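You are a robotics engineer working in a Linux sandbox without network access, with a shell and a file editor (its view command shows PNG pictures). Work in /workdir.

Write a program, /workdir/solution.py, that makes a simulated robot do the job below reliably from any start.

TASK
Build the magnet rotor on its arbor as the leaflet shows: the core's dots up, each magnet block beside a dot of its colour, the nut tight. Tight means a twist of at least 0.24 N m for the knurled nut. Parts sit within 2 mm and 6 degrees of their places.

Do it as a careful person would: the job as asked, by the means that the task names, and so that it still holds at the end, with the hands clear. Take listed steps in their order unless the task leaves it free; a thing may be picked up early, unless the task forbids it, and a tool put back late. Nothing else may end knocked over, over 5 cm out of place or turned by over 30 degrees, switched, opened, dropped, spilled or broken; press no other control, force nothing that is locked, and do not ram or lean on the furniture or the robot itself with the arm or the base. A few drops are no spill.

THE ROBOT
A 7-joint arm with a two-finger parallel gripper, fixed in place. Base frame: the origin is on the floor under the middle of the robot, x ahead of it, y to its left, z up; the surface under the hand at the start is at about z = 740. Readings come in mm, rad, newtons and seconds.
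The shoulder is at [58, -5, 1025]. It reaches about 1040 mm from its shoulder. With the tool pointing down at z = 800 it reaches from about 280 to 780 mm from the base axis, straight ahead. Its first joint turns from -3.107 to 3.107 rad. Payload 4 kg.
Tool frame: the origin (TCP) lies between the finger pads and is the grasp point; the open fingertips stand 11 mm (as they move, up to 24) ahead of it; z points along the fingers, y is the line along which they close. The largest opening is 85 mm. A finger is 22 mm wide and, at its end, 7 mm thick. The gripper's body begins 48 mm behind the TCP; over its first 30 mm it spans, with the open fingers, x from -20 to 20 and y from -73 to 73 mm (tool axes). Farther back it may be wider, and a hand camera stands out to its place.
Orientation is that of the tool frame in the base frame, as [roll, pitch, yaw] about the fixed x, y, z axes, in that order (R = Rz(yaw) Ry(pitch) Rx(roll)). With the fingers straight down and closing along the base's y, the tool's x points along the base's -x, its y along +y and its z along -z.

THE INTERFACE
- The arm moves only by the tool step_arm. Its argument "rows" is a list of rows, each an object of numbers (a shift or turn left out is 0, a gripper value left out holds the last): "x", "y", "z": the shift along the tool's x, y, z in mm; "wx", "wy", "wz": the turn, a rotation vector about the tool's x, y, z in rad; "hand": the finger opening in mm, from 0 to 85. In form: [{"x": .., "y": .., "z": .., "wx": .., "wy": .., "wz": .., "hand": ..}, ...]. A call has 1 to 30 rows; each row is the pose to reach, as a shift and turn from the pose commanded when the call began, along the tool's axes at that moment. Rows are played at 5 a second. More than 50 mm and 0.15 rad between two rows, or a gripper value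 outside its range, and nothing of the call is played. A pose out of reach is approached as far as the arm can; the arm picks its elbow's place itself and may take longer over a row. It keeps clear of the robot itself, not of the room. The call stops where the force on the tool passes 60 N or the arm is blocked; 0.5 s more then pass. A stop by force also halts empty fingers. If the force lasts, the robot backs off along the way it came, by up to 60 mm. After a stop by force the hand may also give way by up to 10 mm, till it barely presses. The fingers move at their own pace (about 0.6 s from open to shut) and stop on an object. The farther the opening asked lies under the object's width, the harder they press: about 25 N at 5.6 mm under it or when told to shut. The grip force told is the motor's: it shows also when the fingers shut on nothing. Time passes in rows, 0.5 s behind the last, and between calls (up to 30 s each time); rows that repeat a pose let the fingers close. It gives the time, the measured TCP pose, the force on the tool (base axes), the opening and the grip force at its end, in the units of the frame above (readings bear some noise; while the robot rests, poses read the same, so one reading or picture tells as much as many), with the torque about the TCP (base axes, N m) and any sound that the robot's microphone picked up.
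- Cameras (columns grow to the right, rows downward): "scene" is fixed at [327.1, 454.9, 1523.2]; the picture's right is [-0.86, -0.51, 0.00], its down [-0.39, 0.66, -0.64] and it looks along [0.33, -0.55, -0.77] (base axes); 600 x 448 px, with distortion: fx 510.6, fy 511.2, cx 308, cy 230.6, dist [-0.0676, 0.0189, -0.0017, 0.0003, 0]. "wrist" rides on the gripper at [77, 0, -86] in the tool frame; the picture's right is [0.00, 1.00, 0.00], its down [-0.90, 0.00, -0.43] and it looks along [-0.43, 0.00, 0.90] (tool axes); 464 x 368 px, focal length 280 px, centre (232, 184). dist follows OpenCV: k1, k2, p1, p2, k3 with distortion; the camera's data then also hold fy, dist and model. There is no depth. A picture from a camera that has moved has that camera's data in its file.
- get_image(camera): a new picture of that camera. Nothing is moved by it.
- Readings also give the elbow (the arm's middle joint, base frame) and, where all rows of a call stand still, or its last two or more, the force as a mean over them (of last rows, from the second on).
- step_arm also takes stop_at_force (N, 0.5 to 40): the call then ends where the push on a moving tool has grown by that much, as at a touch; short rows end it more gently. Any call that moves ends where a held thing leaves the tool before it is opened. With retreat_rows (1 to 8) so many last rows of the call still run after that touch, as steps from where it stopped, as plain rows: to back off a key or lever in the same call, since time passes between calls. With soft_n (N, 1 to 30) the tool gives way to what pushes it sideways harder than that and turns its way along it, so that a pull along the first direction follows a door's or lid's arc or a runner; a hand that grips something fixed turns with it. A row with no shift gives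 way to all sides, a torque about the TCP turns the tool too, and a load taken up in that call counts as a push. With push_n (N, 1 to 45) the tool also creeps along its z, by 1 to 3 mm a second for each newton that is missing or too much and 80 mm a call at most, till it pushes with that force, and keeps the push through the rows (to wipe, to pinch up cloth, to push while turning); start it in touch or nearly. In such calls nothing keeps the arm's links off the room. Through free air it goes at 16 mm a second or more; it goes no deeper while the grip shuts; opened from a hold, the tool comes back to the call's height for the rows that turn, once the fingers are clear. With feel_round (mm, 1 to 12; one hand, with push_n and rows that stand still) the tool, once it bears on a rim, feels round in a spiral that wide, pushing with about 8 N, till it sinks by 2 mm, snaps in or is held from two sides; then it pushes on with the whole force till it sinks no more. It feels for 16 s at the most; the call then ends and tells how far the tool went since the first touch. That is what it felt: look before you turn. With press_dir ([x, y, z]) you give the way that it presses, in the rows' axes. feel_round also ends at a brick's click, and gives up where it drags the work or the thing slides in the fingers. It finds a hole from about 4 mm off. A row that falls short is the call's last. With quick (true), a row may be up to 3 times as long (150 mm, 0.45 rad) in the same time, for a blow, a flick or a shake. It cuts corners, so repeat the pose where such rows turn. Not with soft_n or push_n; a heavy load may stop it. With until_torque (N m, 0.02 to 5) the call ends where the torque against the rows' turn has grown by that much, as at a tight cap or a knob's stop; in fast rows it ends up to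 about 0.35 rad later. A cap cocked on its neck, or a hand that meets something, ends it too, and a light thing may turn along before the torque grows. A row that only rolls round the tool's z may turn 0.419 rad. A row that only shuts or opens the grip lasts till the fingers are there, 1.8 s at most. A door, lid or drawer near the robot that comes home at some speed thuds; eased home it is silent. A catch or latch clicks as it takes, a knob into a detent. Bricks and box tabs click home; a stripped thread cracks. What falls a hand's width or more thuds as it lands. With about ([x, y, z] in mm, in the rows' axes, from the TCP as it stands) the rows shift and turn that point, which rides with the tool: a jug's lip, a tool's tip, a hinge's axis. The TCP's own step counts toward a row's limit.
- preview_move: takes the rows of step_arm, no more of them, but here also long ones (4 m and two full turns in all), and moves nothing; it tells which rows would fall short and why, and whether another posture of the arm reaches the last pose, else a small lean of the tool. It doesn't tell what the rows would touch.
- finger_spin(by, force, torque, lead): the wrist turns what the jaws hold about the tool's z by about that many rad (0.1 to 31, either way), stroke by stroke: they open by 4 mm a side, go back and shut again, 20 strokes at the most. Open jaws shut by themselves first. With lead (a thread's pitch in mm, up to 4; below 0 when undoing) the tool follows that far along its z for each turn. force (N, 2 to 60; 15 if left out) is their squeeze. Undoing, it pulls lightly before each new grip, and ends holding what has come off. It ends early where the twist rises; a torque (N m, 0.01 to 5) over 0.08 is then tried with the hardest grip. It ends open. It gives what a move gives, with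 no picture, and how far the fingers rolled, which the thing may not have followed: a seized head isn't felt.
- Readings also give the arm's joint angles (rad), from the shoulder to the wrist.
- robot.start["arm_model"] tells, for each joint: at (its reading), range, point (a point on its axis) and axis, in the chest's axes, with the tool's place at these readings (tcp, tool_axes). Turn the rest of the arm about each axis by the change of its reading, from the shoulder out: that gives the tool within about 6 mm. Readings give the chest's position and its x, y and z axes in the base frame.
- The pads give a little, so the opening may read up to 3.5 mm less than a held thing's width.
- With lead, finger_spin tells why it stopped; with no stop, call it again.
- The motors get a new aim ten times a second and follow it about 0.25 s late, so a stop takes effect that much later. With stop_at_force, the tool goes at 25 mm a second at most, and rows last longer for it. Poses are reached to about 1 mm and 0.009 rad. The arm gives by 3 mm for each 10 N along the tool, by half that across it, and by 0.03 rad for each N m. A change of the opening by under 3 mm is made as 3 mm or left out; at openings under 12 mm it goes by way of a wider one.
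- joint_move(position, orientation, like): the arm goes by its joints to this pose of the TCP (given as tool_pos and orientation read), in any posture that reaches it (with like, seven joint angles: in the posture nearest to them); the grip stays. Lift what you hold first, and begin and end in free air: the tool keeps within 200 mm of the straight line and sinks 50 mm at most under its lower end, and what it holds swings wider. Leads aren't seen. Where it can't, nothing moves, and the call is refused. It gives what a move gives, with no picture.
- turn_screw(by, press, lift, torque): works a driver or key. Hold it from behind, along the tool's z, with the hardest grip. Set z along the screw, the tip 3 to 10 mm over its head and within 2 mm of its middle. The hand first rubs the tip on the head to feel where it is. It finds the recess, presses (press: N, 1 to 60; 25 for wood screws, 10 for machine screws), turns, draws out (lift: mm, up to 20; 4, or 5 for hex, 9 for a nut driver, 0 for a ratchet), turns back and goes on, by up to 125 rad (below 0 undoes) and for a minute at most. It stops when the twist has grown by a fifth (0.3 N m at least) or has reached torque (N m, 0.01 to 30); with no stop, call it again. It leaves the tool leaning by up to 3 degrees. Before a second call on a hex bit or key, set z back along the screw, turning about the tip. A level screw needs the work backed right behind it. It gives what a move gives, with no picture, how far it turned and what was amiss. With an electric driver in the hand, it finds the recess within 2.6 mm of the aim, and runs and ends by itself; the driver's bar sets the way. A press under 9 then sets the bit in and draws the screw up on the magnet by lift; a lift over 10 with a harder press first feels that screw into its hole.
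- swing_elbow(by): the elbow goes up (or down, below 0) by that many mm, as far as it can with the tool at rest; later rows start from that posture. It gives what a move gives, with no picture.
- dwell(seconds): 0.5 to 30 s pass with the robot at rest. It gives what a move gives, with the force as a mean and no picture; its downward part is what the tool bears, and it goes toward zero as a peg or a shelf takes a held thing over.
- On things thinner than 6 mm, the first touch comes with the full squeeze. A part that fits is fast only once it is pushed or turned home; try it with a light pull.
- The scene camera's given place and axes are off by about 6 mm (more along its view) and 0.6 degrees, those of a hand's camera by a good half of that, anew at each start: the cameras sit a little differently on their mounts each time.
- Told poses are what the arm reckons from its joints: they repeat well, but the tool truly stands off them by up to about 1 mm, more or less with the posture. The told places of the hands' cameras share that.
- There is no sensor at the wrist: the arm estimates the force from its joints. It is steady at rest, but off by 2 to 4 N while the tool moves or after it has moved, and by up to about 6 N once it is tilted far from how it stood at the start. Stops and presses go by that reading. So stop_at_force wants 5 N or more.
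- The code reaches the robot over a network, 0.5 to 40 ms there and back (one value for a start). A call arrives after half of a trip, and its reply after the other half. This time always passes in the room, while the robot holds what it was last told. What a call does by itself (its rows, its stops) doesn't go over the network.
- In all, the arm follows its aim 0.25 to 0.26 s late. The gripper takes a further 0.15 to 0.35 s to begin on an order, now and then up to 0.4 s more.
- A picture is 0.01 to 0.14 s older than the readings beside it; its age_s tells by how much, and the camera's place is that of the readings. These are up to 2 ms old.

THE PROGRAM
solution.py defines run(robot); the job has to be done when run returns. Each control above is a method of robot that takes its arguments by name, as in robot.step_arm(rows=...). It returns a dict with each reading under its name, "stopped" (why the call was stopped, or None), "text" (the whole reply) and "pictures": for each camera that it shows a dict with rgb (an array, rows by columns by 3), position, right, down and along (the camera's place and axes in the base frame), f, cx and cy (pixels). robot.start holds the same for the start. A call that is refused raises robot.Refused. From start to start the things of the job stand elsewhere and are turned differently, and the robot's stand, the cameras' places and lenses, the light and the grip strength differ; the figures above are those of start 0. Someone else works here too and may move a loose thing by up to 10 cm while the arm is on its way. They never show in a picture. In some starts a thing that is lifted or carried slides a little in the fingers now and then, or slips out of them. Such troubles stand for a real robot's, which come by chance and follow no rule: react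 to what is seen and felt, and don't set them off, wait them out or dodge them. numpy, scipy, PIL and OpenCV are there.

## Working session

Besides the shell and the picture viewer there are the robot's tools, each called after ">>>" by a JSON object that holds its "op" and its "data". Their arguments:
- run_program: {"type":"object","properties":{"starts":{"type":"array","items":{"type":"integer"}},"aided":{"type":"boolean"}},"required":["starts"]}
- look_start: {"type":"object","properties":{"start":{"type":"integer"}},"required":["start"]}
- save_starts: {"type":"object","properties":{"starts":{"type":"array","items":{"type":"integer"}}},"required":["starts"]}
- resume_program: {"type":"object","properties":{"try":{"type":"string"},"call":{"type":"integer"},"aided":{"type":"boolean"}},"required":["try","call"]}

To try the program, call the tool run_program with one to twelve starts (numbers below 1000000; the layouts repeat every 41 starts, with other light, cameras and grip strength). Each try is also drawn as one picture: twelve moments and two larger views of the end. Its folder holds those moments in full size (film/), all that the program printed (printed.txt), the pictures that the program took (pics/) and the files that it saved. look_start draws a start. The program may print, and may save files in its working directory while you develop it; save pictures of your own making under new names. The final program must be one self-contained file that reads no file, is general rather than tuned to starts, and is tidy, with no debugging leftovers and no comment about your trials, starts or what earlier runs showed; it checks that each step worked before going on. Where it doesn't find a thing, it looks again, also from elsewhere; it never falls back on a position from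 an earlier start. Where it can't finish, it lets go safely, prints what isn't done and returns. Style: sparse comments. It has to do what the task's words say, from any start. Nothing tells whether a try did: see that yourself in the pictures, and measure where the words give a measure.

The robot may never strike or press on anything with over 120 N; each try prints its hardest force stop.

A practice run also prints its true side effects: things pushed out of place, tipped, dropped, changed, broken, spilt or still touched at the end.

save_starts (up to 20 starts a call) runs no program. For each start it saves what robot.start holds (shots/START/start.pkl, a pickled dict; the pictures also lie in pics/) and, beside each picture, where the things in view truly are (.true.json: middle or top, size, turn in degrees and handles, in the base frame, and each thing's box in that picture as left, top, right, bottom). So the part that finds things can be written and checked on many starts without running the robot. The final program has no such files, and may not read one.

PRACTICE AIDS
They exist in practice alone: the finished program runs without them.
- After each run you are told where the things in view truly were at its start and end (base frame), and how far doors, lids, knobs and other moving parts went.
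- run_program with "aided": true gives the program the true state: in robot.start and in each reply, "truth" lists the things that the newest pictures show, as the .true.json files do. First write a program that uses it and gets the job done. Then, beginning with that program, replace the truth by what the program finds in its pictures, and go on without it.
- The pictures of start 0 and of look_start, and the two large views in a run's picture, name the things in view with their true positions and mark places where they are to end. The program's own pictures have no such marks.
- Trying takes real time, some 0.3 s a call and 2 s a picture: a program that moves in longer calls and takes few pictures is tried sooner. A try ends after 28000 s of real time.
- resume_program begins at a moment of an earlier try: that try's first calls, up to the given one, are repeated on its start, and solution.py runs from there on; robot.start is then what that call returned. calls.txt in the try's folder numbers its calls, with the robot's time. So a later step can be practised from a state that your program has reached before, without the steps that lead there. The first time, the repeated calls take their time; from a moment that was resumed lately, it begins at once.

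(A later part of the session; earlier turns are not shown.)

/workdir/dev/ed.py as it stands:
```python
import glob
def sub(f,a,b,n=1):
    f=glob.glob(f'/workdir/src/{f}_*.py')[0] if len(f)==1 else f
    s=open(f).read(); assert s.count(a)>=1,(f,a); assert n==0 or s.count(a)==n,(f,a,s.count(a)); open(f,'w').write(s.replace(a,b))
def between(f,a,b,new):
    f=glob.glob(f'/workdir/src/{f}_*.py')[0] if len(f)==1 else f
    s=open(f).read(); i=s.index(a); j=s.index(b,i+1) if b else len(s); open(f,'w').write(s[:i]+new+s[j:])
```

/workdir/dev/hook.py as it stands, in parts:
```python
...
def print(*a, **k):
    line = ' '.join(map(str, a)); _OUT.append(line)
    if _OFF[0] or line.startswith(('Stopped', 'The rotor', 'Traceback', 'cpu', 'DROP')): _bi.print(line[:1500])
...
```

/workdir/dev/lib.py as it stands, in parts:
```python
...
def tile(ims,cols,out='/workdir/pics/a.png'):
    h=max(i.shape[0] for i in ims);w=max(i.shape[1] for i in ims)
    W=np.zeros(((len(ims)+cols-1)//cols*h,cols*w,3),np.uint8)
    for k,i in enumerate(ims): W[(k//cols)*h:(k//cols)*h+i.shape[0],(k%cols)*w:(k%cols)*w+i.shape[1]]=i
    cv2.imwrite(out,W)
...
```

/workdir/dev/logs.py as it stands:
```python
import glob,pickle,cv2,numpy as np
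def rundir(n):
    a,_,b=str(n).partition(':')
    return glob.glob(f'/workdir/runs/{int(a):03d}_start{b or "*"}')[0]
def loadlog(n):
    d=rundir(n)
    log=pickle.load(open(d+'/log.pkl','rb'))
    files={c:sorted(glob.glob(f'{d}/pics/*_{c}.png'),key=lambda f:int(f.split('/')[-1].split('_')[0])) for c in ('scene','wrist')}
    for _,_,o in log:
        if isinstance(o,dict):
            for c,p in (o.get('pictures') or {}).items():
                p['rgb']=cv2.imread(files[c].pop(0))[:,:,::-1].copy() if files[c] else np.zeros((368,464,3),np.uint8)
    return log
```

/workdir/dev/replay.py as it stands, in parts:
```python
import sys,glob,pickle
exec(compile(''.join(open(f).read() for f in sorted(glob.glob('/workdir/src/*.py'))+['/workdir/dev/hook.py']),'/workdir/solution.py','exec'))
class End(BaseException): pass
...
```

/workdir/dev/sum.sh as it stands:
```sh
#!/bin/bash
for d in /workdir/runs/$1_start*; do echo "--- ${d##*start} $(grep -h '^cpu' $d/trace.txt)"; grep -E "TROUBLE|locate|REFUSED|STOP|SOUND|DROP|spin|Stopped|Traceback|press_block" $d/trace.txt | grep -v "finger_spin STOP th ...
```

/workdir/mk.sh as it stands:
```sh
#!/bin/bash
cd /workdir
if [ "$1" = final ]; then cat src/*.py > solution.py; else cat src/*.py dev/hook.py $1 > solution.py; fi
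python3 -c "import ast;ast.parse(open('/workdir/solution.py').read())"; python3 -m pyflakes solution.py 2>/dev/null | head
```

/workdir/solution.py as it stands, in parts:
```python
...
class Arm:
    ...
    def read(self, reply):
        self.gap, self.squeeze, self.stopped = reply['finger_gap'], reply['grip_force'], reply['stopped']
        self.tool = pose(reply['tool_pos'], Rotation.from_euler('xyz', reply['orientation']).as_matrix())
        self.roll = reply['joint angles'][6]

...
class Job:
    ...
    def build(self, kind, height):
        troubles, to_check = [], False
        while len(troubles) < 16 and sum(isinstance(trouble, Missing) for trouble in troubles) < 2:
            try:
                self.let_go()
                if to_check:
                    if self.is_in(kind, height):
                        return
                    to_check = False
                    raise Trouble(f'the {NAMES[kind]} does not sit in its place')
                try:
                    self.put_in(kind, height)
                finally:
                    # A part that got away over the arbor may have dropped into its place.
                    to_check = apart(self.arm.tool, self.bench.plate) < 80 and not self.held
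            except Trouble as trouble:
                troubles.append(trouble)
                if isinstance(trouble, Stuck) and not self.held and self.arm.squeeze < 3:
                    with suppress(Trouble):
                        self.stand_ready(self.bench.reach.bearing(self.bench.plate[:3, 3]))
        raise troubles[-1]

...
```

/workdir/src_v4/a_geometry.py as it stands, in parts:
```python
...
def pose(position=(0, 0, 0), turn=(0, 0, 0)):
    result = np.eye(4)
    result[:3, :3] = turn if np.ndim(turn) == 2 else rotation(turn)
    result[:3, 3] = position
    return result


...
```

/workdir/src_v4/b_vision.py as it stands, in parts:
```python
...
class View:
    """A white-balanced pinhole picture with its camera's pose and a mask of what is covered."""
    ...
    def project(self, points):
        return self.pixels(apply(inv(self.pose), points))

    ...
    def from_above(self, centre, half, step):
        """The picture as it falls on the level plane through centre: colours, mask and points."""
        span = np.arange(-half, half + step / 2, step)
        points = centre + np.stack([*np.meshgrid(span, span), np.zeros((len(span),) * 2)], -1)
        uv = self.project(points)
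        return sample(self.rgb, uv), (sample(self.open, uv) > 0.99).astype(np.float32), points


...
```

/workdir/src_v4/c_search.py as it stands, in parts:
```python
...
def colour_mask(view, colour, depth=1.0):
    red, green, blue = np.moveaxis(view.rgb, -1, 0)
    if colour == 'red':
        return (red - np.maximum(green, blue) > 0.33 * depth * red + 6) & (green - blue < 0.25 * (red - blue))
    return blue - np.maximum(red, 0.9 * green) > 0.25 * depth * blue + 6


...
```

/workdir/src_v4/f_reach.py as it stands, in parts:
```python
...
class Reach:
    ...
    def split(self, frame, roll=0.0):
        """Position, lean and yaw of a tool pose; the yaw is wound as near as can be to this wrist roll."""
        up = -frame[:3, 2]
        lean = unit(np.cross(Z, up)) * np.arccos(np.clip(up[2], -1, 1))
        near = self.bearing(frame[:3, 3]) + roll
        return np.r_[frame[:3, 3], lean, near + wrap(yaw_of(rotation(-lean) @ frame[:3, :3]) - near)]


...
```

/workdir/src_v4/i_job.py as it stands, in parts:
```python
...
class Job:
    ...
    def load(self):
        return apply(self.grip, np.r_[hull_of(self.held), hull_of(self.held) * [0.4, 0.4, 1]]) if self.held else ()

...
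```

>>> {"op": "run_program", "data": {"starts": [3001,3002,3003,3004,3005,3006,3007,3008,3009,3010,3011,3012], "aided": true}}

```text
start 3001: the program ran to its end; ended at 493 s after 206 calls; force stops 0; side effects: none; picture: runs/025_start3001/film.png
truly, at the start (base frame, mm): rotor core middle [721.0, -141.0, 755.0], turned -24.0 degrees; end ring middle [498.0, -256.0, 744.0], turned 75.0 degrees; end ring middle [452.0, -4.0, 744.0], turned -138.0 degrees; magnet block middle [605.0, 318.0, 759.0], turned 0.0 degrees; magnet block middle [655.0, 318.0, 759.0], turned 0.0 degrees; magnet block middle [605.0, 273.0, 759.0], turned 0.0 degrees; magnet block middle [655.0, 273.0, 759.0], turned 0.0 degrees; magnet block middle [605.0, 228.0, 759.0], turned 0.0 degrees; magnet block middle [655.0, 228.0, 759.0], turned 0.0 degrees; magnet block middle [605.0, 183.0, 759.0], turned 0.0 degrees; magnet block middle [655.0, 183.0, 759.0], turned 0.0 degrees; knurled nut middle [720.0, -267.0, 746.0], turned 110.0 degrees
truly, at the end (base frame, mm): rotor core middle [640.0, 50.0, 803.0], turned 180.0 degrees; end ring middle [640.0, 50.0, 822.0], turned -179.0 degrees; end ring middle [640.0, 50.0, 784.0], turned -180.0 degrees; knurled nut middle [640.0, 50.0, 832.0], turned 129.0 degrees; leaflet middle [892.0, 181.0, 873.0], turned -87.0 degrees
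The rotor is built and its nut is tight.
cpu 11 calls 207 pics 56

start 3002: the program ran to its end; ended at 532 s after 230 calls; force stops 0; side effects: none; picture: runs/025_start3002/film.png
truly, at the start (base frame, mm): rotor core middle [600.0, -12.0, 755.0], turned -96.0 degrees; end ring middle [731.0, -33.0, 744.0], turned 156.0 degrees; end ring middle [505.0, -102.0, 744.0], turned -104.0 degrees; magnet block middle [605.0, 367.0, 759.0], turned 0.0 degrees; magnet block middle [655.0, 367.0, 759.0], turned 0.0 degrees; magnet block middle [605.0, 322.0, 759.0], turned 0.0 degrees; magnet block middle [655.0, 322.0, 759.0], turned 0.0 degrees; magnet block middle [605.0, 277.0, 759.0], turned 0.0 degrees; magnet block middle [655.0, 277.0, 759.0], turned 0.0 degrees; magnet block middle [605.0, 232.0, 759.0], turned 0.0 degrees; magnet block middle [655.0, 232.0, 759.0], turned 0.0 degrees; knurled nut middle [699.0, -136.0, 746.0], turned 65.0 degrees
truly, at the end (base frame, mm): rotor core middle [640.0, 100.0, 803.0], turned -178.0 degrees; end ring middle [640.0, 100.0, 784.0], turned -180.0 degrees; end ring middle [640.0, 100.0, 822.0], turned 180.0 degrees; knurled nut middle [640.0, 100.0, 832.0], turned 80.0 degrees; leaflet middle [931.0, 97.0, 873.0], turned -82.0 degrees
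The rotor is built and its nut is tight.
cpu 18 calls 231 pics 65

start 3003: the program ran to its end; ended at 552 s after 225 calls; force stops 0; side effects: none; picture: runs/025_start3003/film.png
truly, at the start (base frame, mm): rotor core middle [618.0, -18.0, 755.0], turned 150.0 degrees; end ring middle [724.0, -23.0, 744.0], turned 120.0 degrees; end ring middle [507.0, -181.0, 744.0], turned -84.0 degrees; magnet block middle [605.0, 367.0, 759.0], turned 0.0 degrees; magnet block middle [655.0, 367.0, 759.0], turned 0.0 degrees; magnet block middle [605.0, 322.0, 759.0], turned 0.0 degrees; magnet block middle [655.0, 322.0, 759.0], turned 0.0 degrees; magnet block middle [605.0, 277.0, 759.0], turned 0.0 degrees; magnet block middle [655.0, 277.0, 759.0], turned 0.0 degrees; magnet block middle [605.0, 232.0, 759.0], turned 0.0 degrees; magnet block middle [655.0, 232.0, 759.0], turned 0.0 degrees; knurled nut middle [824.0, -149.0, 746.0], turned -79.0 degrees
truly, at the end (base frame, mm): rotor core middle [640.0, 100.0, 803.0], turned -180.0 degrees; end ring middle [640.0, 100.0, 784.0], turned 179.0 degrees; end ring middle [640.0, 100.0, 822.0], turned -180.0 degrees; knurled nut middle [640.0, 100.0, 832.0], turned -58.0 degrees; leaflet middle [938.0, 166.0, 873.0], turned -93.0 degrees
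The rotor is built and its nut is tight.
cpu 11 calls 226 pics 60

start 3004: the program ran to its end; ended at 588 s after 240 calls; force stops 0; side effects: none; picture: runs/025_start3004/film.png
truly, at the start (base frame, mm): rotor core middle [549.0, 430.0, 755.0], turned 28.0 degrees; end ring middle [803.0, 212.0, 744.0], turned -6.0 degrees; end ring middle [717.0, 429.0, 744.0], turned -28.0 degrees; magnet block middle [695.0, -17.0, 759.0], turned -180.0 degrees; magnet block middle [645.0, -17.0, 759.0], turned -180.0 degrees; magnet block middle [695.0, 28.0, 759.0], turned -180.0 degrees; magnet block middle [645.0, 28.0, 759.0], turned -180.0 degrees; magnet block middle [695.0, 73.0, 759.0], turned -180.0 degrees; magnet block middle [645.0, 73.0, 759.0], turned -180.0 degrees; magnet block middle [695.0, 118.0, 759.0], turned -180.0 degrees; magnet block middle [645.0, 118.0, 759.0], turned -180.0 degrees; knurled nut middle [432.0, 527.0, 746.0], turned 16.0 degrees; leaflet middle [465.0, 150.0, 873.0], turned 90.0 degrees
truly, at the end (base frame, mm): rotor core middle [660.0, 250.0, 803.0], turned 0.0 degrees; end ring middle [660.0, 250.0, 784.0], turned 0.0 degrees; end ring middle [660.0, 250.0, 822.0], turned 0.0 degrees; knurled nut middle [660.0, 250.0, 832.0], turned -21.0 degrees; leaflet middle [465.0, 150.0, 873.0], turned 90.0 degrees
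The rotor is built and its nut is tight.
cpu 20 calls 241 pics 65

start 3005: the program ran to its end; ended at 571 s after 242 calls; force stops 0; side effects: none; picture: runs/025_start3005/film.png
truly, at the start (base frame, mm): rotor core middle [727.0, -214.0, 755.0], turned -100.0 degrees; end ring middle [773.0, -400.0, 744.0], turned -139.0 degrees; end ring middle [782.0, -54.0, 744.0], turned 149.0 degrees; magnet block middle [655.0, 217.0, 759.0], turned 0.0 degrees; magnet block middle [705.0, 217.0, 759.0], turned 0.0 degrees; magnet block middle [655.0, 172.0, 759.0], turned 0.0 degrees; magnet block middle [705.0, 172.0, 759.0], turned 0.0 degrees; magnet block middle [655.0, 127.0, 759.0], turned 0.0 degrees; magnet block middle [705.0, 127.0, 759.0], turned 0.0 degrees; magnet block middle [655.0, 82.0, 759.0], turned 0.0 degrees; magnet block middle [705.0, 82.0, 759.0], turned 0.0 degrees; knurled nut middle [755.0, -136.0, 746.0], turned 58.0 degrees
truly, at the end (base frame, mm): rotor core middle [690.0, -50.0, 803.0], turned 180.0 degrees; end ring middle [690.0, -50.0, 822.0], turned 179.0 degrees; end ring middle [690.0, -50.0, 784.0], turned 180.0 degrees; knurled nut middle [690.0, -50.0, 832.0], turned 106.0 degrees; leaflet middle [953.0, -84.0, 873.0], turned -91.0 degrees
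The rotor is built and its nut is tight.
cpu 12 calls 243 pics 62

start 3006: the program ran to its end; ended at 514 s after 211 calls; force stops 0; side effects: none; picture: runs/025_start3006/film.png
truly, at the start (base frame, mm): rotor core middle [748.0, -90.0, 755.0], turned -75.0 degrees; end ring middle [508.0, 212.0, 744.0], turned -154.0 degrees; end ring middle [719.0, -180.0, 744.0], turned -15.0 degrees; magnet block middle [605.0, 367.0, 759.0], turned 0.0 degrees; magnet block middle [655.0, 367.0, 759.0], turned 0.0 degrees; magnet block middle [605.0, 322.0, 759.0], turned 0.0 degrees; magnet block middle [655.0, 322.0, 759.0], turned 0.0 degrees; magnet block middle [605.0, 277.0, 759.0], turned 0.0 degrees; magnet block middle [655.0, 277.0, 759.0], turned 0.0 degrees; magnet block middle [605.0, 232.0, 759.0], turned 0.0 degrees; magnet block middle [655.0, 232.0, 759.0], turned 0.0 degrees; knurled nut middle [620.0, -205.0, 746.0], turned 164.0 degrees
truly, at the end (base frame, mm): rotor core middle [640.0, 100.0, 803.0], turned 179.0 degrees; end ring middle [640.0, 100.0, 784.0], turned 179.0 degrees; end ring middle [640.0, 100.0, 822.0], turned 177.0 degrees; knurled nut middle [640.0, 100.0, 832.0], turned -178.0 degrees; leaflet middle [942.0, 101.0, 873.0], turned -87.0 degrees
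The rotor is built and its nut is tight.
cpu 11 calls 212 pics 57

start 3007: the program ran to its end; ended at 605 s after 248 calls; force stops 0; side effects: none; picture: runs/025_start3007/film.png
truly, at the start (base frame, mm): rotor core middle [669.0, -63.0, 755.0], turned 91.0 degrees; end ring middle [726.0, 39.0, 744.0], turned 114.0 degrees; end ring middle [531.0, -102.0, 744.0], turned -153.0 degrees; magnet block middle [605.0, 317.0, 759.0], turned 0.0 degrees; magnet block middle [655.0, 317.0, 759.0], turned 0.0 degrees; magnet block middle [605.0, 272.0, 759.0], turned 0.0 degrees; magnet block middle [655.0, 272.0, 759.0], turned 0.0 degrees; magnet block middle [605.0, 227.0, 759.0], turned 0.0 degrees; magnet block middle [655.0, 227.0, 759.0], turned 0.0 degrees; magnet block middle [605.0, 182.0, 759.0], turned 0.0 degrees; magnet block middle [655.0, 182.0, 759.0], turned 0.0 degrees; knurled nut middle [744.0, -187.0, 746.0], turned 52.0 degrees
truly, at the end (base frame, mm): rotor core middle [640.0, 50.0, 803.0], turned -180.0 degrees; end ring middle [640.0, 50.0, 784.0], turned -180.0 degrees; end ring middle [640.0, 50.0, 822.0], turned -180.0 degrees; knurled nut middle [640.0, 50.0, 832.0], turned 74.0 degrees; leaflet middle [919.0, 150.0, 873.0], turned -98.0 degrees
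The rotor is built and its nut is tight.
cpu 22 calls 249 pics 69

start 3008: the program ran to its end; ended at 548 s after 228 calls; force stops 0; side effects: none; picture: runs/025_start3008/film.png
truly, at the start (base frame, mm): rotor core middle [730.0, -46.0, 755.0], turned -123.0 degrees; end ring middle [823.0, 12.0, 744.0], turned -169.0 degrees; end ring middle [583.0, 33.0, 744.0], turned 58.0 degrees; magnet block middle [655.0, 367.0, 759.0], turned 0.0 degrees; magnet block middle [705.0, 367.0, 759.0], turned 0.0 degrees; magnet block middle [655.0, 322.0, 759.0], turned 0.0 degrees; magnet block middle [705.0, 322.0, 759.0], turned 0.0 degrees; magnet block middle [655.0, 277.0, 759.0], turned 0.0 degrees; magnet block middle [705.0, 277.0, 759.0], turned 0.0 degrees; magnet block middle [655.0, 232.0, 759.0], turned 0.0 degrees; magnet block middle [705.0, 232.0, 759.0], turned 0.0 degrees; knurled nut middle [803.0, -178.0, 746.0], turned -64.0 degrees
truly, at the end (base frame, mm): rotor core middle [690.0, 100.0, 803.0], turned 180.0 degrees; end ring middle [690.0, 100.0, 822.0], turned 180.0 degrees; end ring middle [690.0, 100.0, 784.0], turned -179.0 degrees; knurled nut middle [690.0, 100.0, 832.0], turned -72.0 degrees; leaflet middle [1007.0, 140.0, 873.0], turned -85.0 degrees
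The rotor is built and its nut is tight.
cpu 11 calls 229 pics 59

start 3009: the program ran to its end; ended at 576 s after 228 calls; force stops 0; side effects: none; picture: runs/025_start3009/film.png
truly, at the start (base frame, mm): rotor core middle [591.0, -137.0, 755.0], turned 5.0 degrees; end ring middle [811.0, -237.0, 744.0], turned -7.0 degrees; end ring middle [527.0, -295.0, 744.0], turned -85.0 degrees; magnet block middle [605.0, 268.0, 759.0], turned 0.0 degrees; magnet block middle [655.0, 268.0, 759.0], turned 0.0 degrees; magnet block middle [605.0, 223.0, 759.0], turned 0.0 degrees; magnet block middle [655.0, 223.0, 759.0], turned 0.0 degrees; magnet block middle [605.0, 178.0, 759.0], turned 0.0 degrees; magnet block middle [655.0, 178.0, 759.0], turned 0.0 degrees; magnet block middle [605.0, 133.0, 759.0], turned 0.0 degrees; magnet block middle [655.0, 133.0, 759.0], turned 0.0 degrees; knurled nut middle [617.0, -272.0, 746.0], turned -121.0 degrees
truly, at the end (base frame, mm): rotor core middle [640.0, 0.0, 803.0], turned 179.0 degrees; end ring middle [640.0, 0.0, 784.0], turned -180.0 degrees; end ring middle [640.0, 0.0, 822.0], turned -179.0 degrees; knurled nut middle [640.0, 0.0, 832.0], turned -98.0 degrees; leaflet middle [859.0, 67.0, 873.0], turned -108.0 degrees
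The rotor is built and its nut is tight.
cpu 12 calls 229 pics 61

start 3010: the program ran to its end; ended at 559 s after 228 calls; force stops 0; side effects: none; picture: runs/025_start3010/film.png
truly, at the start (base frame, mm): rotor core middle [640.0, -225.0, 755.0], turned -87.0 degrees; end ring middle [551.0, 30.0, 744.0], turned 120.0 degrees; end ring middle [546.0, -364.0, 744.0], turned 117.0 degrees; magnet block middle [655.0, 167.0, 759.0], turned 0.0 degrees; magnet block middle [705.0, 167.0, 759.0], turned 0.0 degrees; magnet block middle [655.0, 122.0, 759.0], turned 0.0 degrees; magnet block middle [705.0, 122.0, 759.0], turned 0.0 degrees; magnet block middle [655.0, 77.0, 759.0], turned 0.0 degrees; magnet block middle [705.0, 77.0, 759.0], turned 0.0 degrees; magnet block middle [655.0, 32.0, 759.0], turned 0.0 degrees; magnet block middle [705.0, 32.0, 759.0], turned 0.0 degrees; knurled nut middle [756.0, -378.0, 746.0], turned 18.0 degrees
truly, at the end (base frame, mm): rotor core middle [690.0, -100.0, 803.0], turned -180.0 degrees; end ring middle [690.0, -100.0, 784.0], turned 179.0 degrees; end ring middle [690.0, -100.0, 822.0], turned 177.0 degrees; knurled nut middle [690.0, -100.0, 832.0], turned 40.0 degrees; leaflet middle [996.0, -143.0, 873.0], turned -89.0 degrees
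The rotor is built and its nut is tight.
cpu 12 calls 229 pics 61

start 3011: the program ran to its end; ended at 550 s after 236 calls; force stops 0; side effects: none; picture: runs/025_start3011/film.png
truly, at the start (base frame, mm): rotor core middle [711.0, -93.0, 755.0], turned -125.0 degrees; end ring middle [509.0, 89.0, 744.0], turned -21.0 degrees; end ring middle [435.0, -98.0, 744.0], turned 85.0 degrees; magnet block middle [605.0, 317.0, 759.0], turned 0.0 degrees; magnet block middle [655.0, 317.0, 759.0], turned 0.0 degrees; magnet block middle [605.0, 272.0, 759.0], turned 0.0 degrees; magnet block middle [655.0, 272.0, 759.0], turned 0.0 degrees; magnet block middle [605.0, 227.0, 759.0], turned 0.0 degrees; magnet block middle [655.0, 227.0, 759.0], turned 0.0 degrees; magnet block middle [605.0, 182.0, 759.0], turned 0.0 degrees; magnet block middle [655.0, 182.0, 759.0], turned 0.0 degrees; knurled nut middle [735.0, -200.0, 746.0], turned 51.0 degrees
truly, at the end (base frame, mm): rotor core middle [640.0, 50.0, 803.0], turned 180.0 degrees; end ring middle [640.0, 50.0, 784.0], turned -179.0 degrees; end ring middle [640.0, 50.0, 822.0], turned -179.0 degrees; knurled nut middle [640.0, 50.0, 832.0], turned 64.0 degrees; leaflet middle [918.0, 31.0, 873.0], turned -97.0 degrees
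The rotor is built and its nut is tight.
cpu 16 calls 237 pics 64

start 3012: the program ran to its end; ended at 524 s after 208 calls; force stops 0; side effects: none; picture: runs/025_start3012/film.png
truly, at the start (base frame, mm): rotor core middle [649.0, -184.0, 755.0], turned 44.0 degrees; end ring middle [376.0, -131.0, 744.0], turned -149.0 degrees; end ring middle [756.0, 33.0, 744.0], turned 180.0 degrees; magnet block middle [605.0, 267.0, 759.0], turned 0.0 degrees; magnet block middle [655.0, 267.0, 759.0], turned 0.0 degrees; magnet block middle [605.0, 222.0, 759.0], turned 0.0 degrees; magnet block middle [655.0, 222.0, 759.0], turned 0.0 degrees; magnet block middle [605.0, 177.0, 759.0], turned 0.0 degrees; magnet block middle [655.0, 177.0, 759.0], turned 0.0 degrees; magnet block middle [605.0, 132.0, 759.0], turned 0.0 degrees; magnet block middle [655.0, 132.0, 759.0], turned 0.0 degrees; knurled nut middle [656.0, -303.0, 746.0], turned -154.0 degrees
truly, at the end (base frame, mm): rotor core middle [640.0, 0.0, 803.0], turned 180.0 degrees; end ring middle [640.0, 0.0, 822.0], turned -180.0 degrees; end ring middle [640.0, 0.0, 784.0], turned -179.0 degrees; knurled nut middle [640.0, 0.0, 832.0], turned -132.0 degrees; leaflet middle [928.0, 76.0, 873.0], turned -89.0 degrees
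The rotor is built and its nut is tight.
cpu 10 calls 209 pics 56
```

```bash
cd /workdir; dev/sum.sh 025 | grep -v "spin \|felt round"; python3 -c "print([(s, s%41) for s in (3013,3025,3033,3034,3041)])"
```

```text
--- 3001 cpu 11 calls 207 pics 56
--- 3002 cpu 18 calls 231 pics 65
 #38 SLIP [616.8, 32.5, 837.7] 36.0
 #54 88s locate -> <[606.6 14. 755.4] y-15.4 t0.1>
--- 3003 cpu 11 calls 226 pics 60
--- 3004 cpu 20 calls 241 pics 65
 #25 46s locate -> None
--- 3005 cpu 12 calls 243 pics 62
 #198 SLIP [690.0, -160.7, 806.2] 0.0
--- 3006 cpu 11 calls 212 pics 57
--- 3007 cpu 22 calls 249 pics 69
 #23 45s locate -> <[725.4 37.9 744.2] y-1.1 t2.7>
 #78 SLIP [620.2, 134.5, 823.7] 0.0
 #89 145s locate -> <[609.1 177.4 758.6] y-175.6 t90.0>
--- 3008 cpu 11 calls 229 pics 59
--- 3009 cpu 12 calls 229 pics 61
--- 3010 cpu 12 calls 229 pics 61
--- 3011 cpu 16 calls 237 pics 64
 #83 SLIP [616.3, 199.8, 810.8] 0.0
 #95 145s locate -> <[602. 247.6 758.9] y168.8 t90.0>
--- 3012 cpu 10 calls 209 pics 56
[(3013, 20), (3025, 32), (3033, 40), (3034, 0), (3041, 7)]
```

```bash
cd /workdir; python3 - <<'EOF'
import sys; sys.path.insert(0,'/workdir/dev')
from ed import *
sub('i','''    except Trouble as trouble:
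        print(f'Stopped''','''    except Exception as trouble:
        print(f'Stopped''',1)
EOF
./mk.sh final; cp -r src src_v5; python3 -c "import ast;ast.parse(open('solution.py').read())"; wc solution.py; awk 'length>120' solution.py; grep -n "open(\|pickle\|truth\|print(\|import " solution.py; grep -n "#" solution.py | cut -c1-150; tail -16 solution.py
```

```text
 2060 11972 99935 solution.py
2:import copy
3:import itertools
4:import re
5:from collections import namedtuple
6:from contextlib import suppress
8:import cv2
9:import numpy as np
10:from numpy.linalg import inv, norm
11:from scipy.ndimage import gaussian_filter1d, maximum_filter1d
12:from scipy.spatial import ConvexHull
13:from scipy.spatial.transform import Rotation
2056:        print('The rotor is built and its nut is tight.')
2058:        print(f'Stopped: {trouble}. Not done: {", ".join(NAMES[kind] for kind, _ in job.steps)}.')
15:# Lengths are in mm. A part's frame lies in its middle, z along its axis, x toward its keyway.
26:# Heights on the arbor, above the table.
30:# The leaflet faces its own +x; its origin is the middle of its front edge.
33:# Twists in N m: just over what the task demands, what the nut is run down with, and what is tried for.
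155:# ---------------------------------------------------------------- pictures
234:# ---------------------------------------------------------------- outlines of the parts
236:# Points on edges, the edges' directions, the side on which a colour channel is higher, that channel.
401:# ---------------------------------------------------------------- fitting outlines to pictures
467:            # The last number is how far blur moves every edge toward its dark side.
510:# ---------------------------------------------------------------- finding things
767:# ---------------------------------------------------------------- parts that have fallen
809:    # Each of the best places gets a few tries, so that one false place cannot take them all.
826:# ---------------------------------------------------------------- the hand's camera
868:        # The camera's told axes are finer than the tool's, but off by a constant turn.
877:# ---------------------------------------------------------------- the arm
936:                self.aim = batch[-1]  # The tool bears on something and the arm gives.
954:# ---------------------------------------------------------------- where the hand can go
1013:        # With the tool leant sideways or the wrist wound up, the arm may let its elbow sink to one side.
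1059:# ---------------------------------------------------------------- what stands on the bench
1073:# A place where a part may be; a rough one wants a look from afar first. The doubt counts like distance.
1115:    # -- bodies
1158:    # -- room for the hand
1244:    # -- what the cameras show
1386:# ---------------------------------------------------------------- grasps
1388:# What a grasp allows: to put the part in, or only to lay it on the table in one of three ways.
1390:# The way is the direction in which the hand comes and goes.
1455:    # A block that is taken by its ends twists out of a grasp that is shallow or off its middle.
1474:    # The shaft hides a keyway, so a part that sits on it goes by way of the table.
1518:    # A part that has twisted in the fingers is let go where they or it touch the table.
1537:# ---------------------------------------------------------------- the job
1550:    # -- moving and looking
1600:    # -- finding the arbor and the parts
1716:    # -- picking up and laying down
1812:    # -- putting the parts in
1942:        if self.seat is not None:  # The nut got tight above its seat.
1946:            # A weak grip slips short of the full torque; the nut then has to bear a tight nut's once more.
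1952:    # -- checking
2001:    # -- the steps
2030:                    # A part that got away over the arbor may have dropped into its place.
                self.release(self.width + 12)
            self.rise(STUD_TOP + 100)


def run(robot):
    job = Job(robot)
    try:
        job.survey()
        while job.steps:
            job.build(*job.steps[0])
            job.steps.pop(0)
        print('The rotor is built and its nut is tight.')
    except Exception as trouble:
        print(f'Stopped: {trouble}. Not done: {", ".join(NAMES[kind] for kind, _ in job.steps)}.')
    finally:
        job.withdraw()
```

>>> {"op": "run_program", "data": {"starts": [40,4120,4121,4122,4123,4124,4125,4126,4127,4128,4136,4137], "aided": false}}

```text
start 40: the program ran to its end; ended at 606 s after 261 calls; force stops 0; side effects: none; picture: runs/026_start40/film.png
truly, at the start (base frame, mm): rotor core middle [530.0, 370.0, 755.0], turned 129.0 degrees; end ring middle [678.0, 565.0, 744.0], turned -122.0 degrees; end ring middle [892.0, 298.0, 744.0], turned 157.0 degrees; magnet block middle [695.0, -17.0, 759.0], turned -180.0 degrees; magnet block middle [645.0, -17.0, 759.0], turned -180.0 degrees; magnet block middle [695.0, 28.0, 759.0], turned -180.0 degrees; magnet block middle [645.0, 28.0, 759.0], turned -180.0 degrees; magnet block middle [695.0, 73.0, 759.0], turned -180.0 degrees; magnet block middle [645.0, 73.0, 759.0], turned -180.0 degrees; magnet block middle [695.0, 118.0, 759.0], turned -180.0 degrees; magnet block middle [645.0, 118.0, 759.0], turned -180.0 degrees; knurled nut middle [776.0, 340.0, 746.0], turned 11.0 degrees; leaflet middle [357.0, 226.0, 873.0], turned 86.0 degrees
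truly, at the end (base frame, mm): rotor core middle [660.0, 250.0, 803.0], turned 1.0 degrees; end ring middle [660.0, 250.0, 784.0], turned 2.0 degrees; end ring middle [660.0, 250.0, 822.0], turned 0.0 degrees; knurled nut middle [660.0, 250.0, 832.0], turned 30.0 degrees; leaflet middle [357.0, 226.0, 873.0], turned 86.0 degrees
The rotor is built and its nut is tight.

start 4120: the program ran to its end; ended at 558 s after 229 calls; force stops 0; side effects: none; picture: runs/026_start4120/film.png
truly, at the start (base frame, mm): rotor core middle [548.0, -464.0, 755.0], turned 150.0 degrees; end ring middle [708.0, -367.0, 744.0], turned -138.0 degrees; end ring middle [513.0, -147.0, 744.0], turned -177.0 degrees; magnet block middle [605.0, 18.0, 759.0], turned 0.0 degrees; magnet block middle [655.0, 18.0, 759.0], turned 0.0 degrees; magnet block middle [605.0, -27.0, 759.0], turned 0.0 degrees; magnet block middle [655.0, -27.0, 759.0], turned 0.0 degrees; magnet block middle [605.0, -72.0, 759.0], turned 0.0 degrees; magnet block middle [655.0, -72.0, 759.0], turned 0.0 degrees; magnet block middle [605.0, -117.0, 759.0], turned 0.0 degrees; magnet block middle [655.0, -117.0, 759.0], turned 0.0 degrees; knurled nut middle [742.0, -494.0, 746.0], turned 77.0 degrees
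truly, at the end (base frame, mm): rotor core middle [640.0, -250.0, 803.0], turned 179.0 degrees; end ring middle [640.0, -250.0, 784.0], turned 178.0 degrees; end ring middle [640.0, -250.0, 822.0], turned -178.0 degrees; knurled nut middle [640.0, -250.0, 832.0], turned 70.0 degrees; leaflet middle [937.0, -276.0, 873.0], turned -80.0 degrees
The rotor is built and its nut is tight.

start 4121: the program ran to its end; ended at 533 s after 227 calls; force stops 0; side effects: none; picture: runs/026_start4121/film.png
truly, at the start (base frame, mm): rotor core middle [559.0, 405.0, 755.0], turned -32.0 degrees; end ring middle [671.0, 362.0, 744.0], turned -4.0 degrees; end ring middle [539.0, 267.0, 744.0], turned -102.0 degrees; magnet block middle [695.0, -17.0, 759.0], turned -180.0 degrees; magnet block middle [645.0, -17.0, 759.0], turned -180.0 degrees; magnet block middle [695.0, 28.0, 759.0], turned -180.0 degrees; magnet block middle [645.0, 28.0, 759.0], turned -180.0 degrees; magnet block middle [695.0, 73.0, 759.0], turned -180.0 degrees; magnet block middle [645.0, 73.0, 759.0], turned -180.0 degrees; magnet block middle [695.0, 118.0, 759.0], turned -180.0 degrees; magnet block middle [645.0, 118.0, 759.0], turned -180.0 degrees; knurled nut middle [663.0, 437.0, 746.0], turned -153.0 degrees; leaflet middle [356.0, 259.0, 873.0], turned 98.0 degrees
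truly, at the end (base frame, mm): rotor core middle [660.0, 250.0, 803.0], turned 0.0 degrees; end ring middle [660.0, 250.0, 822.0], turned 0.0 degrees; end ring middle [660.0, 250.0, 784.0], turned 1.0 degrees; knurled nut middle [660.0, 250.0, 832.0], turned -166.0 degrees; leaflet middle [356.0, 259.0, 873.0], turned 98.0 degrees
The rotor is built and its nut is tight.

start 4122: the program ran to its end; ended at 571 s after 252 calls; force stops 0; side effects: none; picture: runs/026_start4122/film.png
truly, at the start (base frame, mm): rotor core middle [758.0, -36.0, 755.0], turned -107.0 degrees; end ring middle [648.0, 11.0, 744.0], turned -138.0 degrees; end ring middle [400.0, -54.0, 744.0], turned 82.0 degrees; magnet block middle [605.0, 417.0, 759.0], turned 0.0 degrees; magnet block middle [655.0, 417.0, 759.0], turned 0.0 degrees; magnet block middle [605.0, 372.0, 759.0], turned 0.0 degrees; magnet block middle [655.0, 372.0, 759.0], turned 0.0 degrees; magnet block middle [605.0, 327.0, 759.0], turned 0.0 degrees; magnet block middle [655.0, 327.0, 759.0], turned 0.0 degrees; magnet block middle [605.0, 282.0, 759.0], turned 0.0 degrees; magnet block middle [655.0, 282.0, 759.0], turned 0.0 degrees; knurled nut middle [845.0, -53.0, 746.0], turned 69.0 degrees
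truly, at the end (base frame, mm): rotor core middle [640.0, 150.0, 803.0], turned 180.0 degrees; end ring middle [640.0, 150.0, 784.0], turned 180.0 degrees; end ring middle [640.0, 150.0, 822.0], turned 180.0 degrees; knurled nut middle [640.0, 150.0, 832.0], turned 63.0 degrees; leaflet middle [903.0, 239.0, 873.0], turned -81.0 degrees
The rotor is built and its nut is tight.

start 4123: the program ran to its end; ended at 536 s after 239 calls; force stops 0; side effects: none; picture: runs/026_start4123/film.png
truly, at the start (base frame, mm): rotor core middle [708.0, -96.0, 755.0], turned -77.0 degrees; end ring middle [548.0, -49.0, 744.0], turned 79.0 degrees; end ring middle [503.0, -187.0, 744.0], turned -140.0 degrees; magnet block middle [605.0, 317.0, 759.0], turned 0.0 degrees; magnet block middle [655.0, 317.0, 759.0], turned 0.0 degrees; magnet block middle [605.0, 272.0, 759.0], turned 0.0 degrees; magnet block middle [655.0, 272.0, 759.0], turned 0.0 degrees; magnet block middle [605.0, 227.0, 759.0], turned 0.0 degrees; magnet block middle [655.0, 227.0, 759.0], turned 0.0 degrees; magnet block middle [605.0, 182.0, 759.0], turned 0.0 degrees; magnet block middle [655.0, 182.0, 759.0], turned 0.0 degrees; knurled nut middle [775.0, -254.0, 746.0], turned 83.0 degrees
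truly, at the end (base frame, mm): rotor core middle [640.0, 50.0, 803.0], turned 179.0 degrees; end ring middle [640.0, 50.0, 784.0], turned 179.0 degrees; end ring middle [640.0, 50.0, 822.0], turned 180.0 degrees; knurled nut middle [640.0, 50.0, 832.0], turned 90.0 degrees; leaflet middle [905.0, 103.0, 873.0], turned -99.0 degrees
The rotor is built and its nut is tight.

start 4124: the program ran to its end; ended at 559 s after 245 calls; force stops 0; side effects: none; picture: runs/026_start4124/film.png
truly, at the start (base frame, mm): rotor core middle [823.0, -104.0, 755.0], turned -178.0 degrees; end ring middle [585.0, -86.0, 744.0], turned -114.0 degrees; end ring middle [758.0, -190.0, 744.0], turned -150.0 degrees; magnet block middle [655.0, 267.0, 759.0], turned 0.0 degrees; magnet block middle [705.0, 267.0, 759.0], turned 0.0 degrees; magnet block middle [655.0, 222.0, 759.0], turned 0.0 degrees; magnet block middle [705.0, 222.0, 759.0], turned 0.0 degrees; magnet block middle [655.0, 177.0, 759.0], turned 0.0 degrees; magnet block middle [705.0, 177.0, 759.0], turned 0.0 degrees; magnet block middle [655.0, 132.0, 759.0], turned 0.0 degrees; magnet block middle [705.0, 132.0, 759.0], turned 0.0 degrees; knurled nut middle [729.0, -316.0, 746.0], turned -81.0 degrees
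truly, at the end (base frame, mm): rotor core middle [690.0, 0.0, 803.0], turned 180.0 degrees; end ring middle [690.0, 0.0, 784.0], turned -178.0 degrees; end ring middle [690.0, 0.0, 822.0], turned -180.0 degrees; knurled nut middle [690.0, 0.0, 832.0], turned -64.0 degrees; leaflet middle [997.0, 52.0, 873.0], turned -88.0 degrees
The rotor is built and its nut is tight.

start 4125: the program ran to its end; ended at 494 s after 204 calls; force stops 0; side effects: none; picture: runs/026_start4125/film.png
truly, at the start (base frame, mm): rotor core middle [204.0, -693.0, 755.0], turned -146.0 degrees; end ring middle [-54.0, -451.0, 744.0], turned 26.0 degrees; end ring middle [-7.0, -589.0, 744.0], turned -121.0 degrees; magnet block middle [417.0, -555.0, 759.0], turned -90.0 degrees; magnet block middle [417.0, -605.0, 759.0], turned -90.0 degrees; magnet block middle [372.0, -555.0, 759.0], turned -90.0 degrees; magnet block middle [372.0, -605.0, 759.0], turned -90.0 degrees; magnet block middle [327.0, -555.0, 759.0], turned -90.0 degrees; magnet block middle [327.0, -605.0, 759.0], turned -90.0 degrees; magnet block middle [282.0, -555.0, 759.0], turned -90.0 degrees; magnet block middle [282.0, -605.0, 759.0], turned -90.0 degrees; knurled nut middle [-21.0, -702.0, 746.0], turned -45.0 degrees
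truly, at the end (base frame, mm): rotor core middle [150.0, -590.0, 803.0], turned 90.0 degrees; end ring middle [150.0, -590.0, 822.0], turned 90.0 degrees; end ring middle [150.0, -590.0, 784.0], turned 90.0 degrees; knurled nut middle [150.0, -590.0, 832.0], turned -59.0 degrees; leaflet middle [129.0, -891.0, 873.0], turned 174.0 degrees
The rotor is built and its nut is tight.

start 4126: the program ran to its end; ended at 556 s after 239 calls; force stops 0; side effects: none; picture: runs/026_start4126/film.png
truly, at the start (base frame, mm): rotor core middle [765.0, -30.0, 755.0], turned 122.0 degrees; end ring middle [595.0, -42.0, 744.0], turned 169.0 degrees; end ring middle [512.0, 78.0, 744.0], turned 141.0 degrees; magnet block middle [605.0, 367.0, 759.0], turned 0.0 degrees; magnet block middle [655.0, 367.0, 759.0], turned 0.0 degrees; magnet block middle [605.0, 322.0, 759.0], turned 0.0 degrees; magnet block middle [655.0, 322.0, 759.0], turned 0.0 degrees; magnet block middle [605.0, 277.0, 759.0], turned 0.0 degrees; magnet block middle [655.0, 277.0, 759.0], turned 0.0 degrees; magnet block middle [605.0, 232.0, 759.0], turned 0.0 degrees; magnet block middle [655.0, 232.0, 759.0], turned 0.0 degrees; knurled nut middle [728.0, -167.0, 746.0], turned 149.0 degrees
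truly, at the end (base frame, mm): rotor core middle [640.0, 100.0, 803.0], turned 179.0 degrees; end ring middle [640.0, 100.0, 822.0], turned -180.0 degrees; end ring middle [640.0, 100.0, 784.0], turned -180.0 degrees; knurled nut middle [640.0, 100.0, 832.0], turned 167.0 degrees; leaflet middle [951.0, 88.0, 873.0], turned -86.0 degrees
The rotor is built and its nut is tight.

start 4127: the program ran to its end; ended at 583 s after 238 calls; force stops 0; side effects: none; picture: runs/026_start4127/film.png
truly, at the start (base frame, mm): rotor core middle [676.0, -144.0, 755.0], turned -163.0 degrees; end ring middle [529.0, 101.0, 744.0], turned 18.0 degrees; end ring middle [743.0, -276.0, 744.0], turned -29.0 degrees; magnet block middle [655.0, 267.0, 759.0], turned 0.0 degrees; magnet block middle [705.0, 267.0, 759.0], turned 0.0 degrees; magnet block middle [655.0, 222.0, 759.0], turned 0.0 degrees; magnet block middle [705.0, 222.0, 759.0], turned 0.0 degrees; magnet block middle [655.0, 177.0, 759.0], turned 0.0 degrees; magnet block middle [705.0, 177.0, 759.0], turned 0.0 degrees; magnet block middle [655.0, 132.0, 759.0], turned 0.0 degrees; magnet block middle [705.0, 132.0, 759.0], turned 0.0 degrees; knurled nut middle [805.0, -127.0, 746.0], turned 169.0 degrees
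truly, at the end (base frame, mm): rotor core middle [690.0, 0.0, 803.0], turned -180.0 degrees; end ring middle [690.0, 0.0, 784.0], turned -180.0 degrees; end ring middle [690.0, 0.0, 822.0], turned -180.0 degrees; knurled nut middle [690.0, 0.0, 832.0], turned 161.0 degrees; leaflet middle [926.0, 137.0, 873.0], turned -79.0 degrees
The rotor is built and its nut is tight.

start 4128: the program ran to its end; ended at 536 s after 217 calls; force stops 0; side effects: none; picture: runs/026_start4128/film.png
truly, at the start (base frame, mm): rotor core middle [746.0, -45.0, 755.0], turned 75.0 degrees; end ring middle [496.0, 90.0, 744.0], turned 65.0 degrees; end ring middle [559.0, -171.0, 744.0], turned 172.0 degrees; magnet block middle [605.0, 317.0, 759.0], turned 0.0 degrees; magnet block middle [655.0, 317.0, 759.0], turned 0.0 degrees; magnet block middle [605.0, 272.0, 759.0], turned 0.0 degrees; magnet block middle [655.0, 272.0, 759.0], turned 0.0 degrees; magnet block middle [605.0, 227.0, 759.0], turned 0.0 degrees; magnet block middle [655.0, 227.0, 759.0], turned 0.0 degrees; magnet block middle [605.0, 182.0, 759.0], turned 0.0 degrees; magnet block middle [655.0, 182.0, 759.0], turned 0.0 degrees; knurled nut middle [795.0, -196.0, 746.0], turned -179.0 degrees
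truly, at the end (base frame, mm): rotor core middle [640.0, 50.0, 803.0], turned 180.0 degrees; end ring middle [640.0, 50.0, 784.0], turned -179.0 degrees; end ring middle [640.0, 50.0, 822.0], turned 180.0 degrees; knurled nut middle [640.0, 50.0, 832.0], turned 174.0 degrees; leaflet middle [931.0, 109.0, 873.0], turned -83.0 degrees
The rotor is built and its nut is tight.

start 4136: the program ran to its end; ended at 578 s after 242 calls; force stops 0; side effects: none; picture: runs/026_start4136/film.png
truly, at the start (base frame, mm): rotor core middle [812.0, -129.0, 755.0], turned -52.0 degrees; end ring middle [681.0, -374.0, 744.0], turned 2.0 degrees; end ring middle [502.0, -219.0, 744.0], turned -164.0 degrees; magnet block middle [655.0, 268.0, 759.0], turned 0.0 degrees; magnet block middle [705.0, 268.0, 759.0], turned 0.0 degrees; magnet block middle [655.0, 223.0, 759.0], turned 0.0 degrees; magnet block middle [705.0, 223.0, 759.0], turned 0.0 degrees; magnet block middle [655.0, 178.0, 759.0], turned 0.0 degrees; magnet block middle [705.0, 178.0, 759.0], turned 0.0 degrees; magnet block middle [655.0, 133.0, 759.0], turned 0.0 degrees; magnet block middle [705.0, 133.0, 759.0], turned 0.0 degrees; knurled nut middle [692.0, -130.0, 746.0], turned 19.0 degrees
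truly, at the end (base frame, mm): rotor core middle [690.0, 0.0, 803.0], turned 180.0 degrees; end ring middle [690.0, 0.0, 822.0], turned 178.0 degrees; end ring middle [690.0, 0.0, 784.0], turned -179.0 degrees; knurled nut middle [690.0, 0.0, 832.0], turned 34.0 degrees; leaflet middle [990.0, 63.0, 873.0], turned -87.0 degrees
The rotor is built and its nut is tight.

start 4137: the program ran to its end; ended at 545 s after 221 calls; force stops 0; side effects: none; picture: runs/026_start4137/film.png
truly, at the start (base frame, mm): rotor core middle [593.0, 373.0, 755.0], turned 159.0 degrees; end ring middle [541.0, 58.0, 744.0], turned 175.0 degrees; end ring middle [751.0, 275.0, 744.0], turned -60.0 degrees; magnet block middle [695.0, -117.0, 759.0], turned -180.0 degrees; magnet block middle [645.0, -117.0, 759.0], turned -180.0 degrees; magnet block middle [695.0, -72.0, 759.0], turned -180.0 degrees; magnet block middle [645.0, -72.0, 759.0], turned -180.0 degrees; magnet block middle [695.0, -27.0, 759.0], turned -180.0 degrees; magnet block middle [645.0, -27.0, 759.0], turned -180.0 degrees; magnet block middle [695.0, 18.0, 759.0], turned -180.0 degrees; magnet block middle [645.0, 18.0, 759.0], turned -180.0 degrees; knurled nut middle [509.0, 457.0, 746.0], turned -57.0 degrees; leaflet middle [385.0, 68.0, 873.0], turned 89.0 degrees
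truly, at the end (base frame, mm): rotor core middle [660.0, 150.0, 803.0], turned 0.0 degrees; end ring middle [660.0, 150.0, 822.0], turned -1.0 degrees; knurled nut middle [660.0, 150.0, 832.0], turned -94.0 degrees; leaflet middle [385.0, 68.0, 873.0], turned 89.0 degrees
The rotor is built and its nut is tight.
```

```bash
cd /workdir; ls runs/026_start40; tail -12 runs/026_start40/calls.txt | cut -c1-260; echo; grep -c "left the tool" runs/026_*/calls.txt; ls runs/026_start40/pics | head -4; cat runs/026_start40/pics/$(ls runs/026_start40/pics | grep wrist.json | sed -n 5p) | cut -c1-600
```

```text
calls.txt
film
film.png
pics
printed.txt
solution.py
250 420.7 s step_arm
251 483.5 s finger_spin
252 484.5 s step_arm
253 546.0 s finger_spin
254 547.0 s step_arm
255 588.2 s finger_spin
256 589.1 s step_arm
257 601.5 s finger_spin
258 602.6 s step_arm
259 603.8 s step_arm
260 603.8 s get_image
261 605.7 s step_arm

runs/026_start40/calls.txt:0
runs/026_start4120/calls.txt:0
runs/026_start4121/calls.txt:0
runs/026_start4122/calls.txt:0
runs/026_start4123/calls.txt:0
runs/026_start4124/calls.txt:0
runs/026_start4125/calls.txt:0
runs/026_start4126/calls.txt:0
runs/026_start4127/calls.txt:0
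runs/026_start4128/calls.txt:0
runs/026_start4136/calls.txt:0
runs/026_start4137/calls.txt:0
000_scene.json
000_scene.png
000_wrist.json
000_wrist.png
{"position": [726.7, 298.2, 976.6], "right": [0.8382, -0.5454, 0.0017], "down": [-0.4936, -0.7572, 0.4276], "along": [-0.2319, -0.3594, -0.904], "f": 279.5, "cx": 232.0, "cy": 184.0, "age_s": 0.032}
```

```bash
cd /workdir/dev; cat > filled.py <<'EOF'
# usage: filled.py RUN start:x:y ...   montage of the last picture that shows the core's face
from lib import *
from PIL import Image
ims=[]
for a in sys.argv[2:]:
    s,x,y=a.split(':'); c=np.array([float(x),float(y),818.]); best=None
    for f in sorted(glob.glob(f'/workdir/runs/{sys.argv[1]}_start{s}/pics/*_wrist.json')):
        p=json.load(open(f)); p['rgb']=np.asarray(Image.open(f[:-4]+'png').convert('RGB')); v=View(p)
        uv=v.project(c)
        if not(60<uv[0]<400 and 60<uv[1]<260) or norm(v.pose[:3,3]-c)>230: continue
        rgb,_,_=v.from_above(c,38,0.3)
        w=copy.copy(v); w.rgb=rgb
        r,b=colour_mask(w,'red',0.6).sum(),colour_mask(w,'blue',0.6).sum()
        if min(r,b)>1500 and (best is None or min(r,b)>0.9*best[0]): best=(min(r,b),f,rgb)
    im=np.ascontiguousarray(best[2][::-1,:,::-1].clip(0,255).astype(np.uint8)); cv2.putText(im,f"{s} #{best[1].split('/')[-1][:3]}",(3,14),0,0.5,(0,255,255),1); ims.append(im)
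tile(ims,4)
EOF
python3 filled.py 026 40:660:250 4120:640:-250 4121:660:250 4122:640:150 4123:640:50 4124:690:0 4125:150:-590 4126:640:100 4127:690:0 4128:640:50 4136:690:0 4137:660:150
```

```text
(no output)
```

View /workdir/pics/a.png

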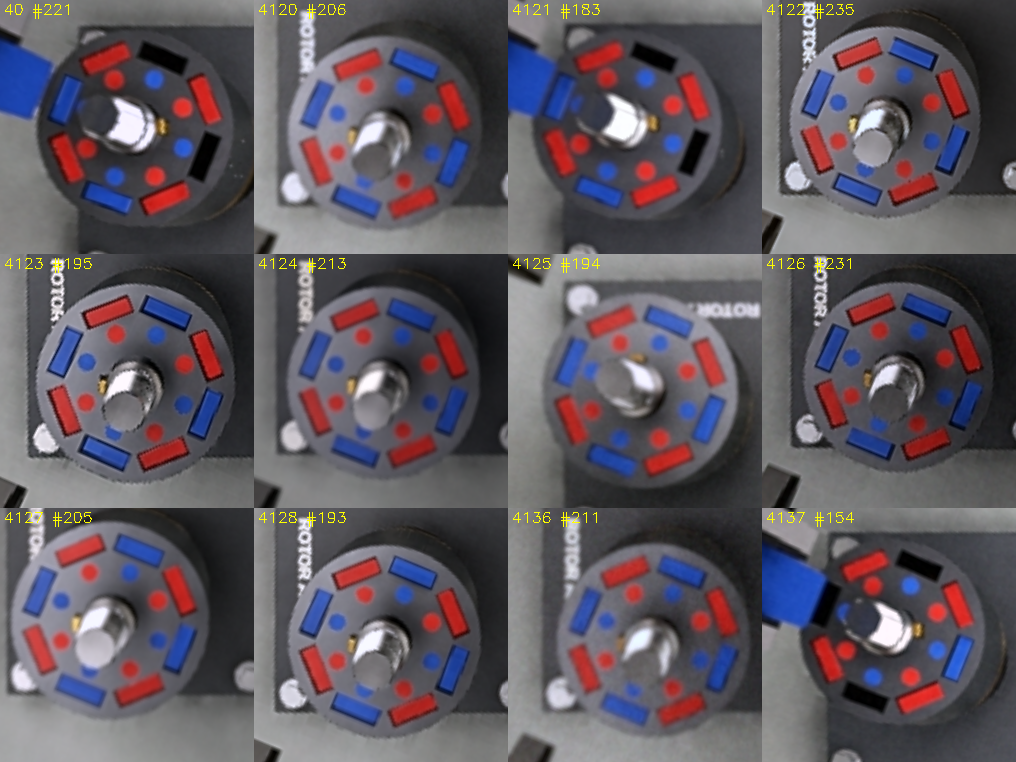

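```bash
cd /workdir/dev; sed -i 's/if min(r,b)>1500 and (best is None or min(r,b)>0.9\*best\[0\]):/if min(r,b)>2000 and max(r,b)<6000:/' filled.py; python3 filled.py 026 40:660:250 4121:660:250 4137:660:150
```

```text
(no output)
```

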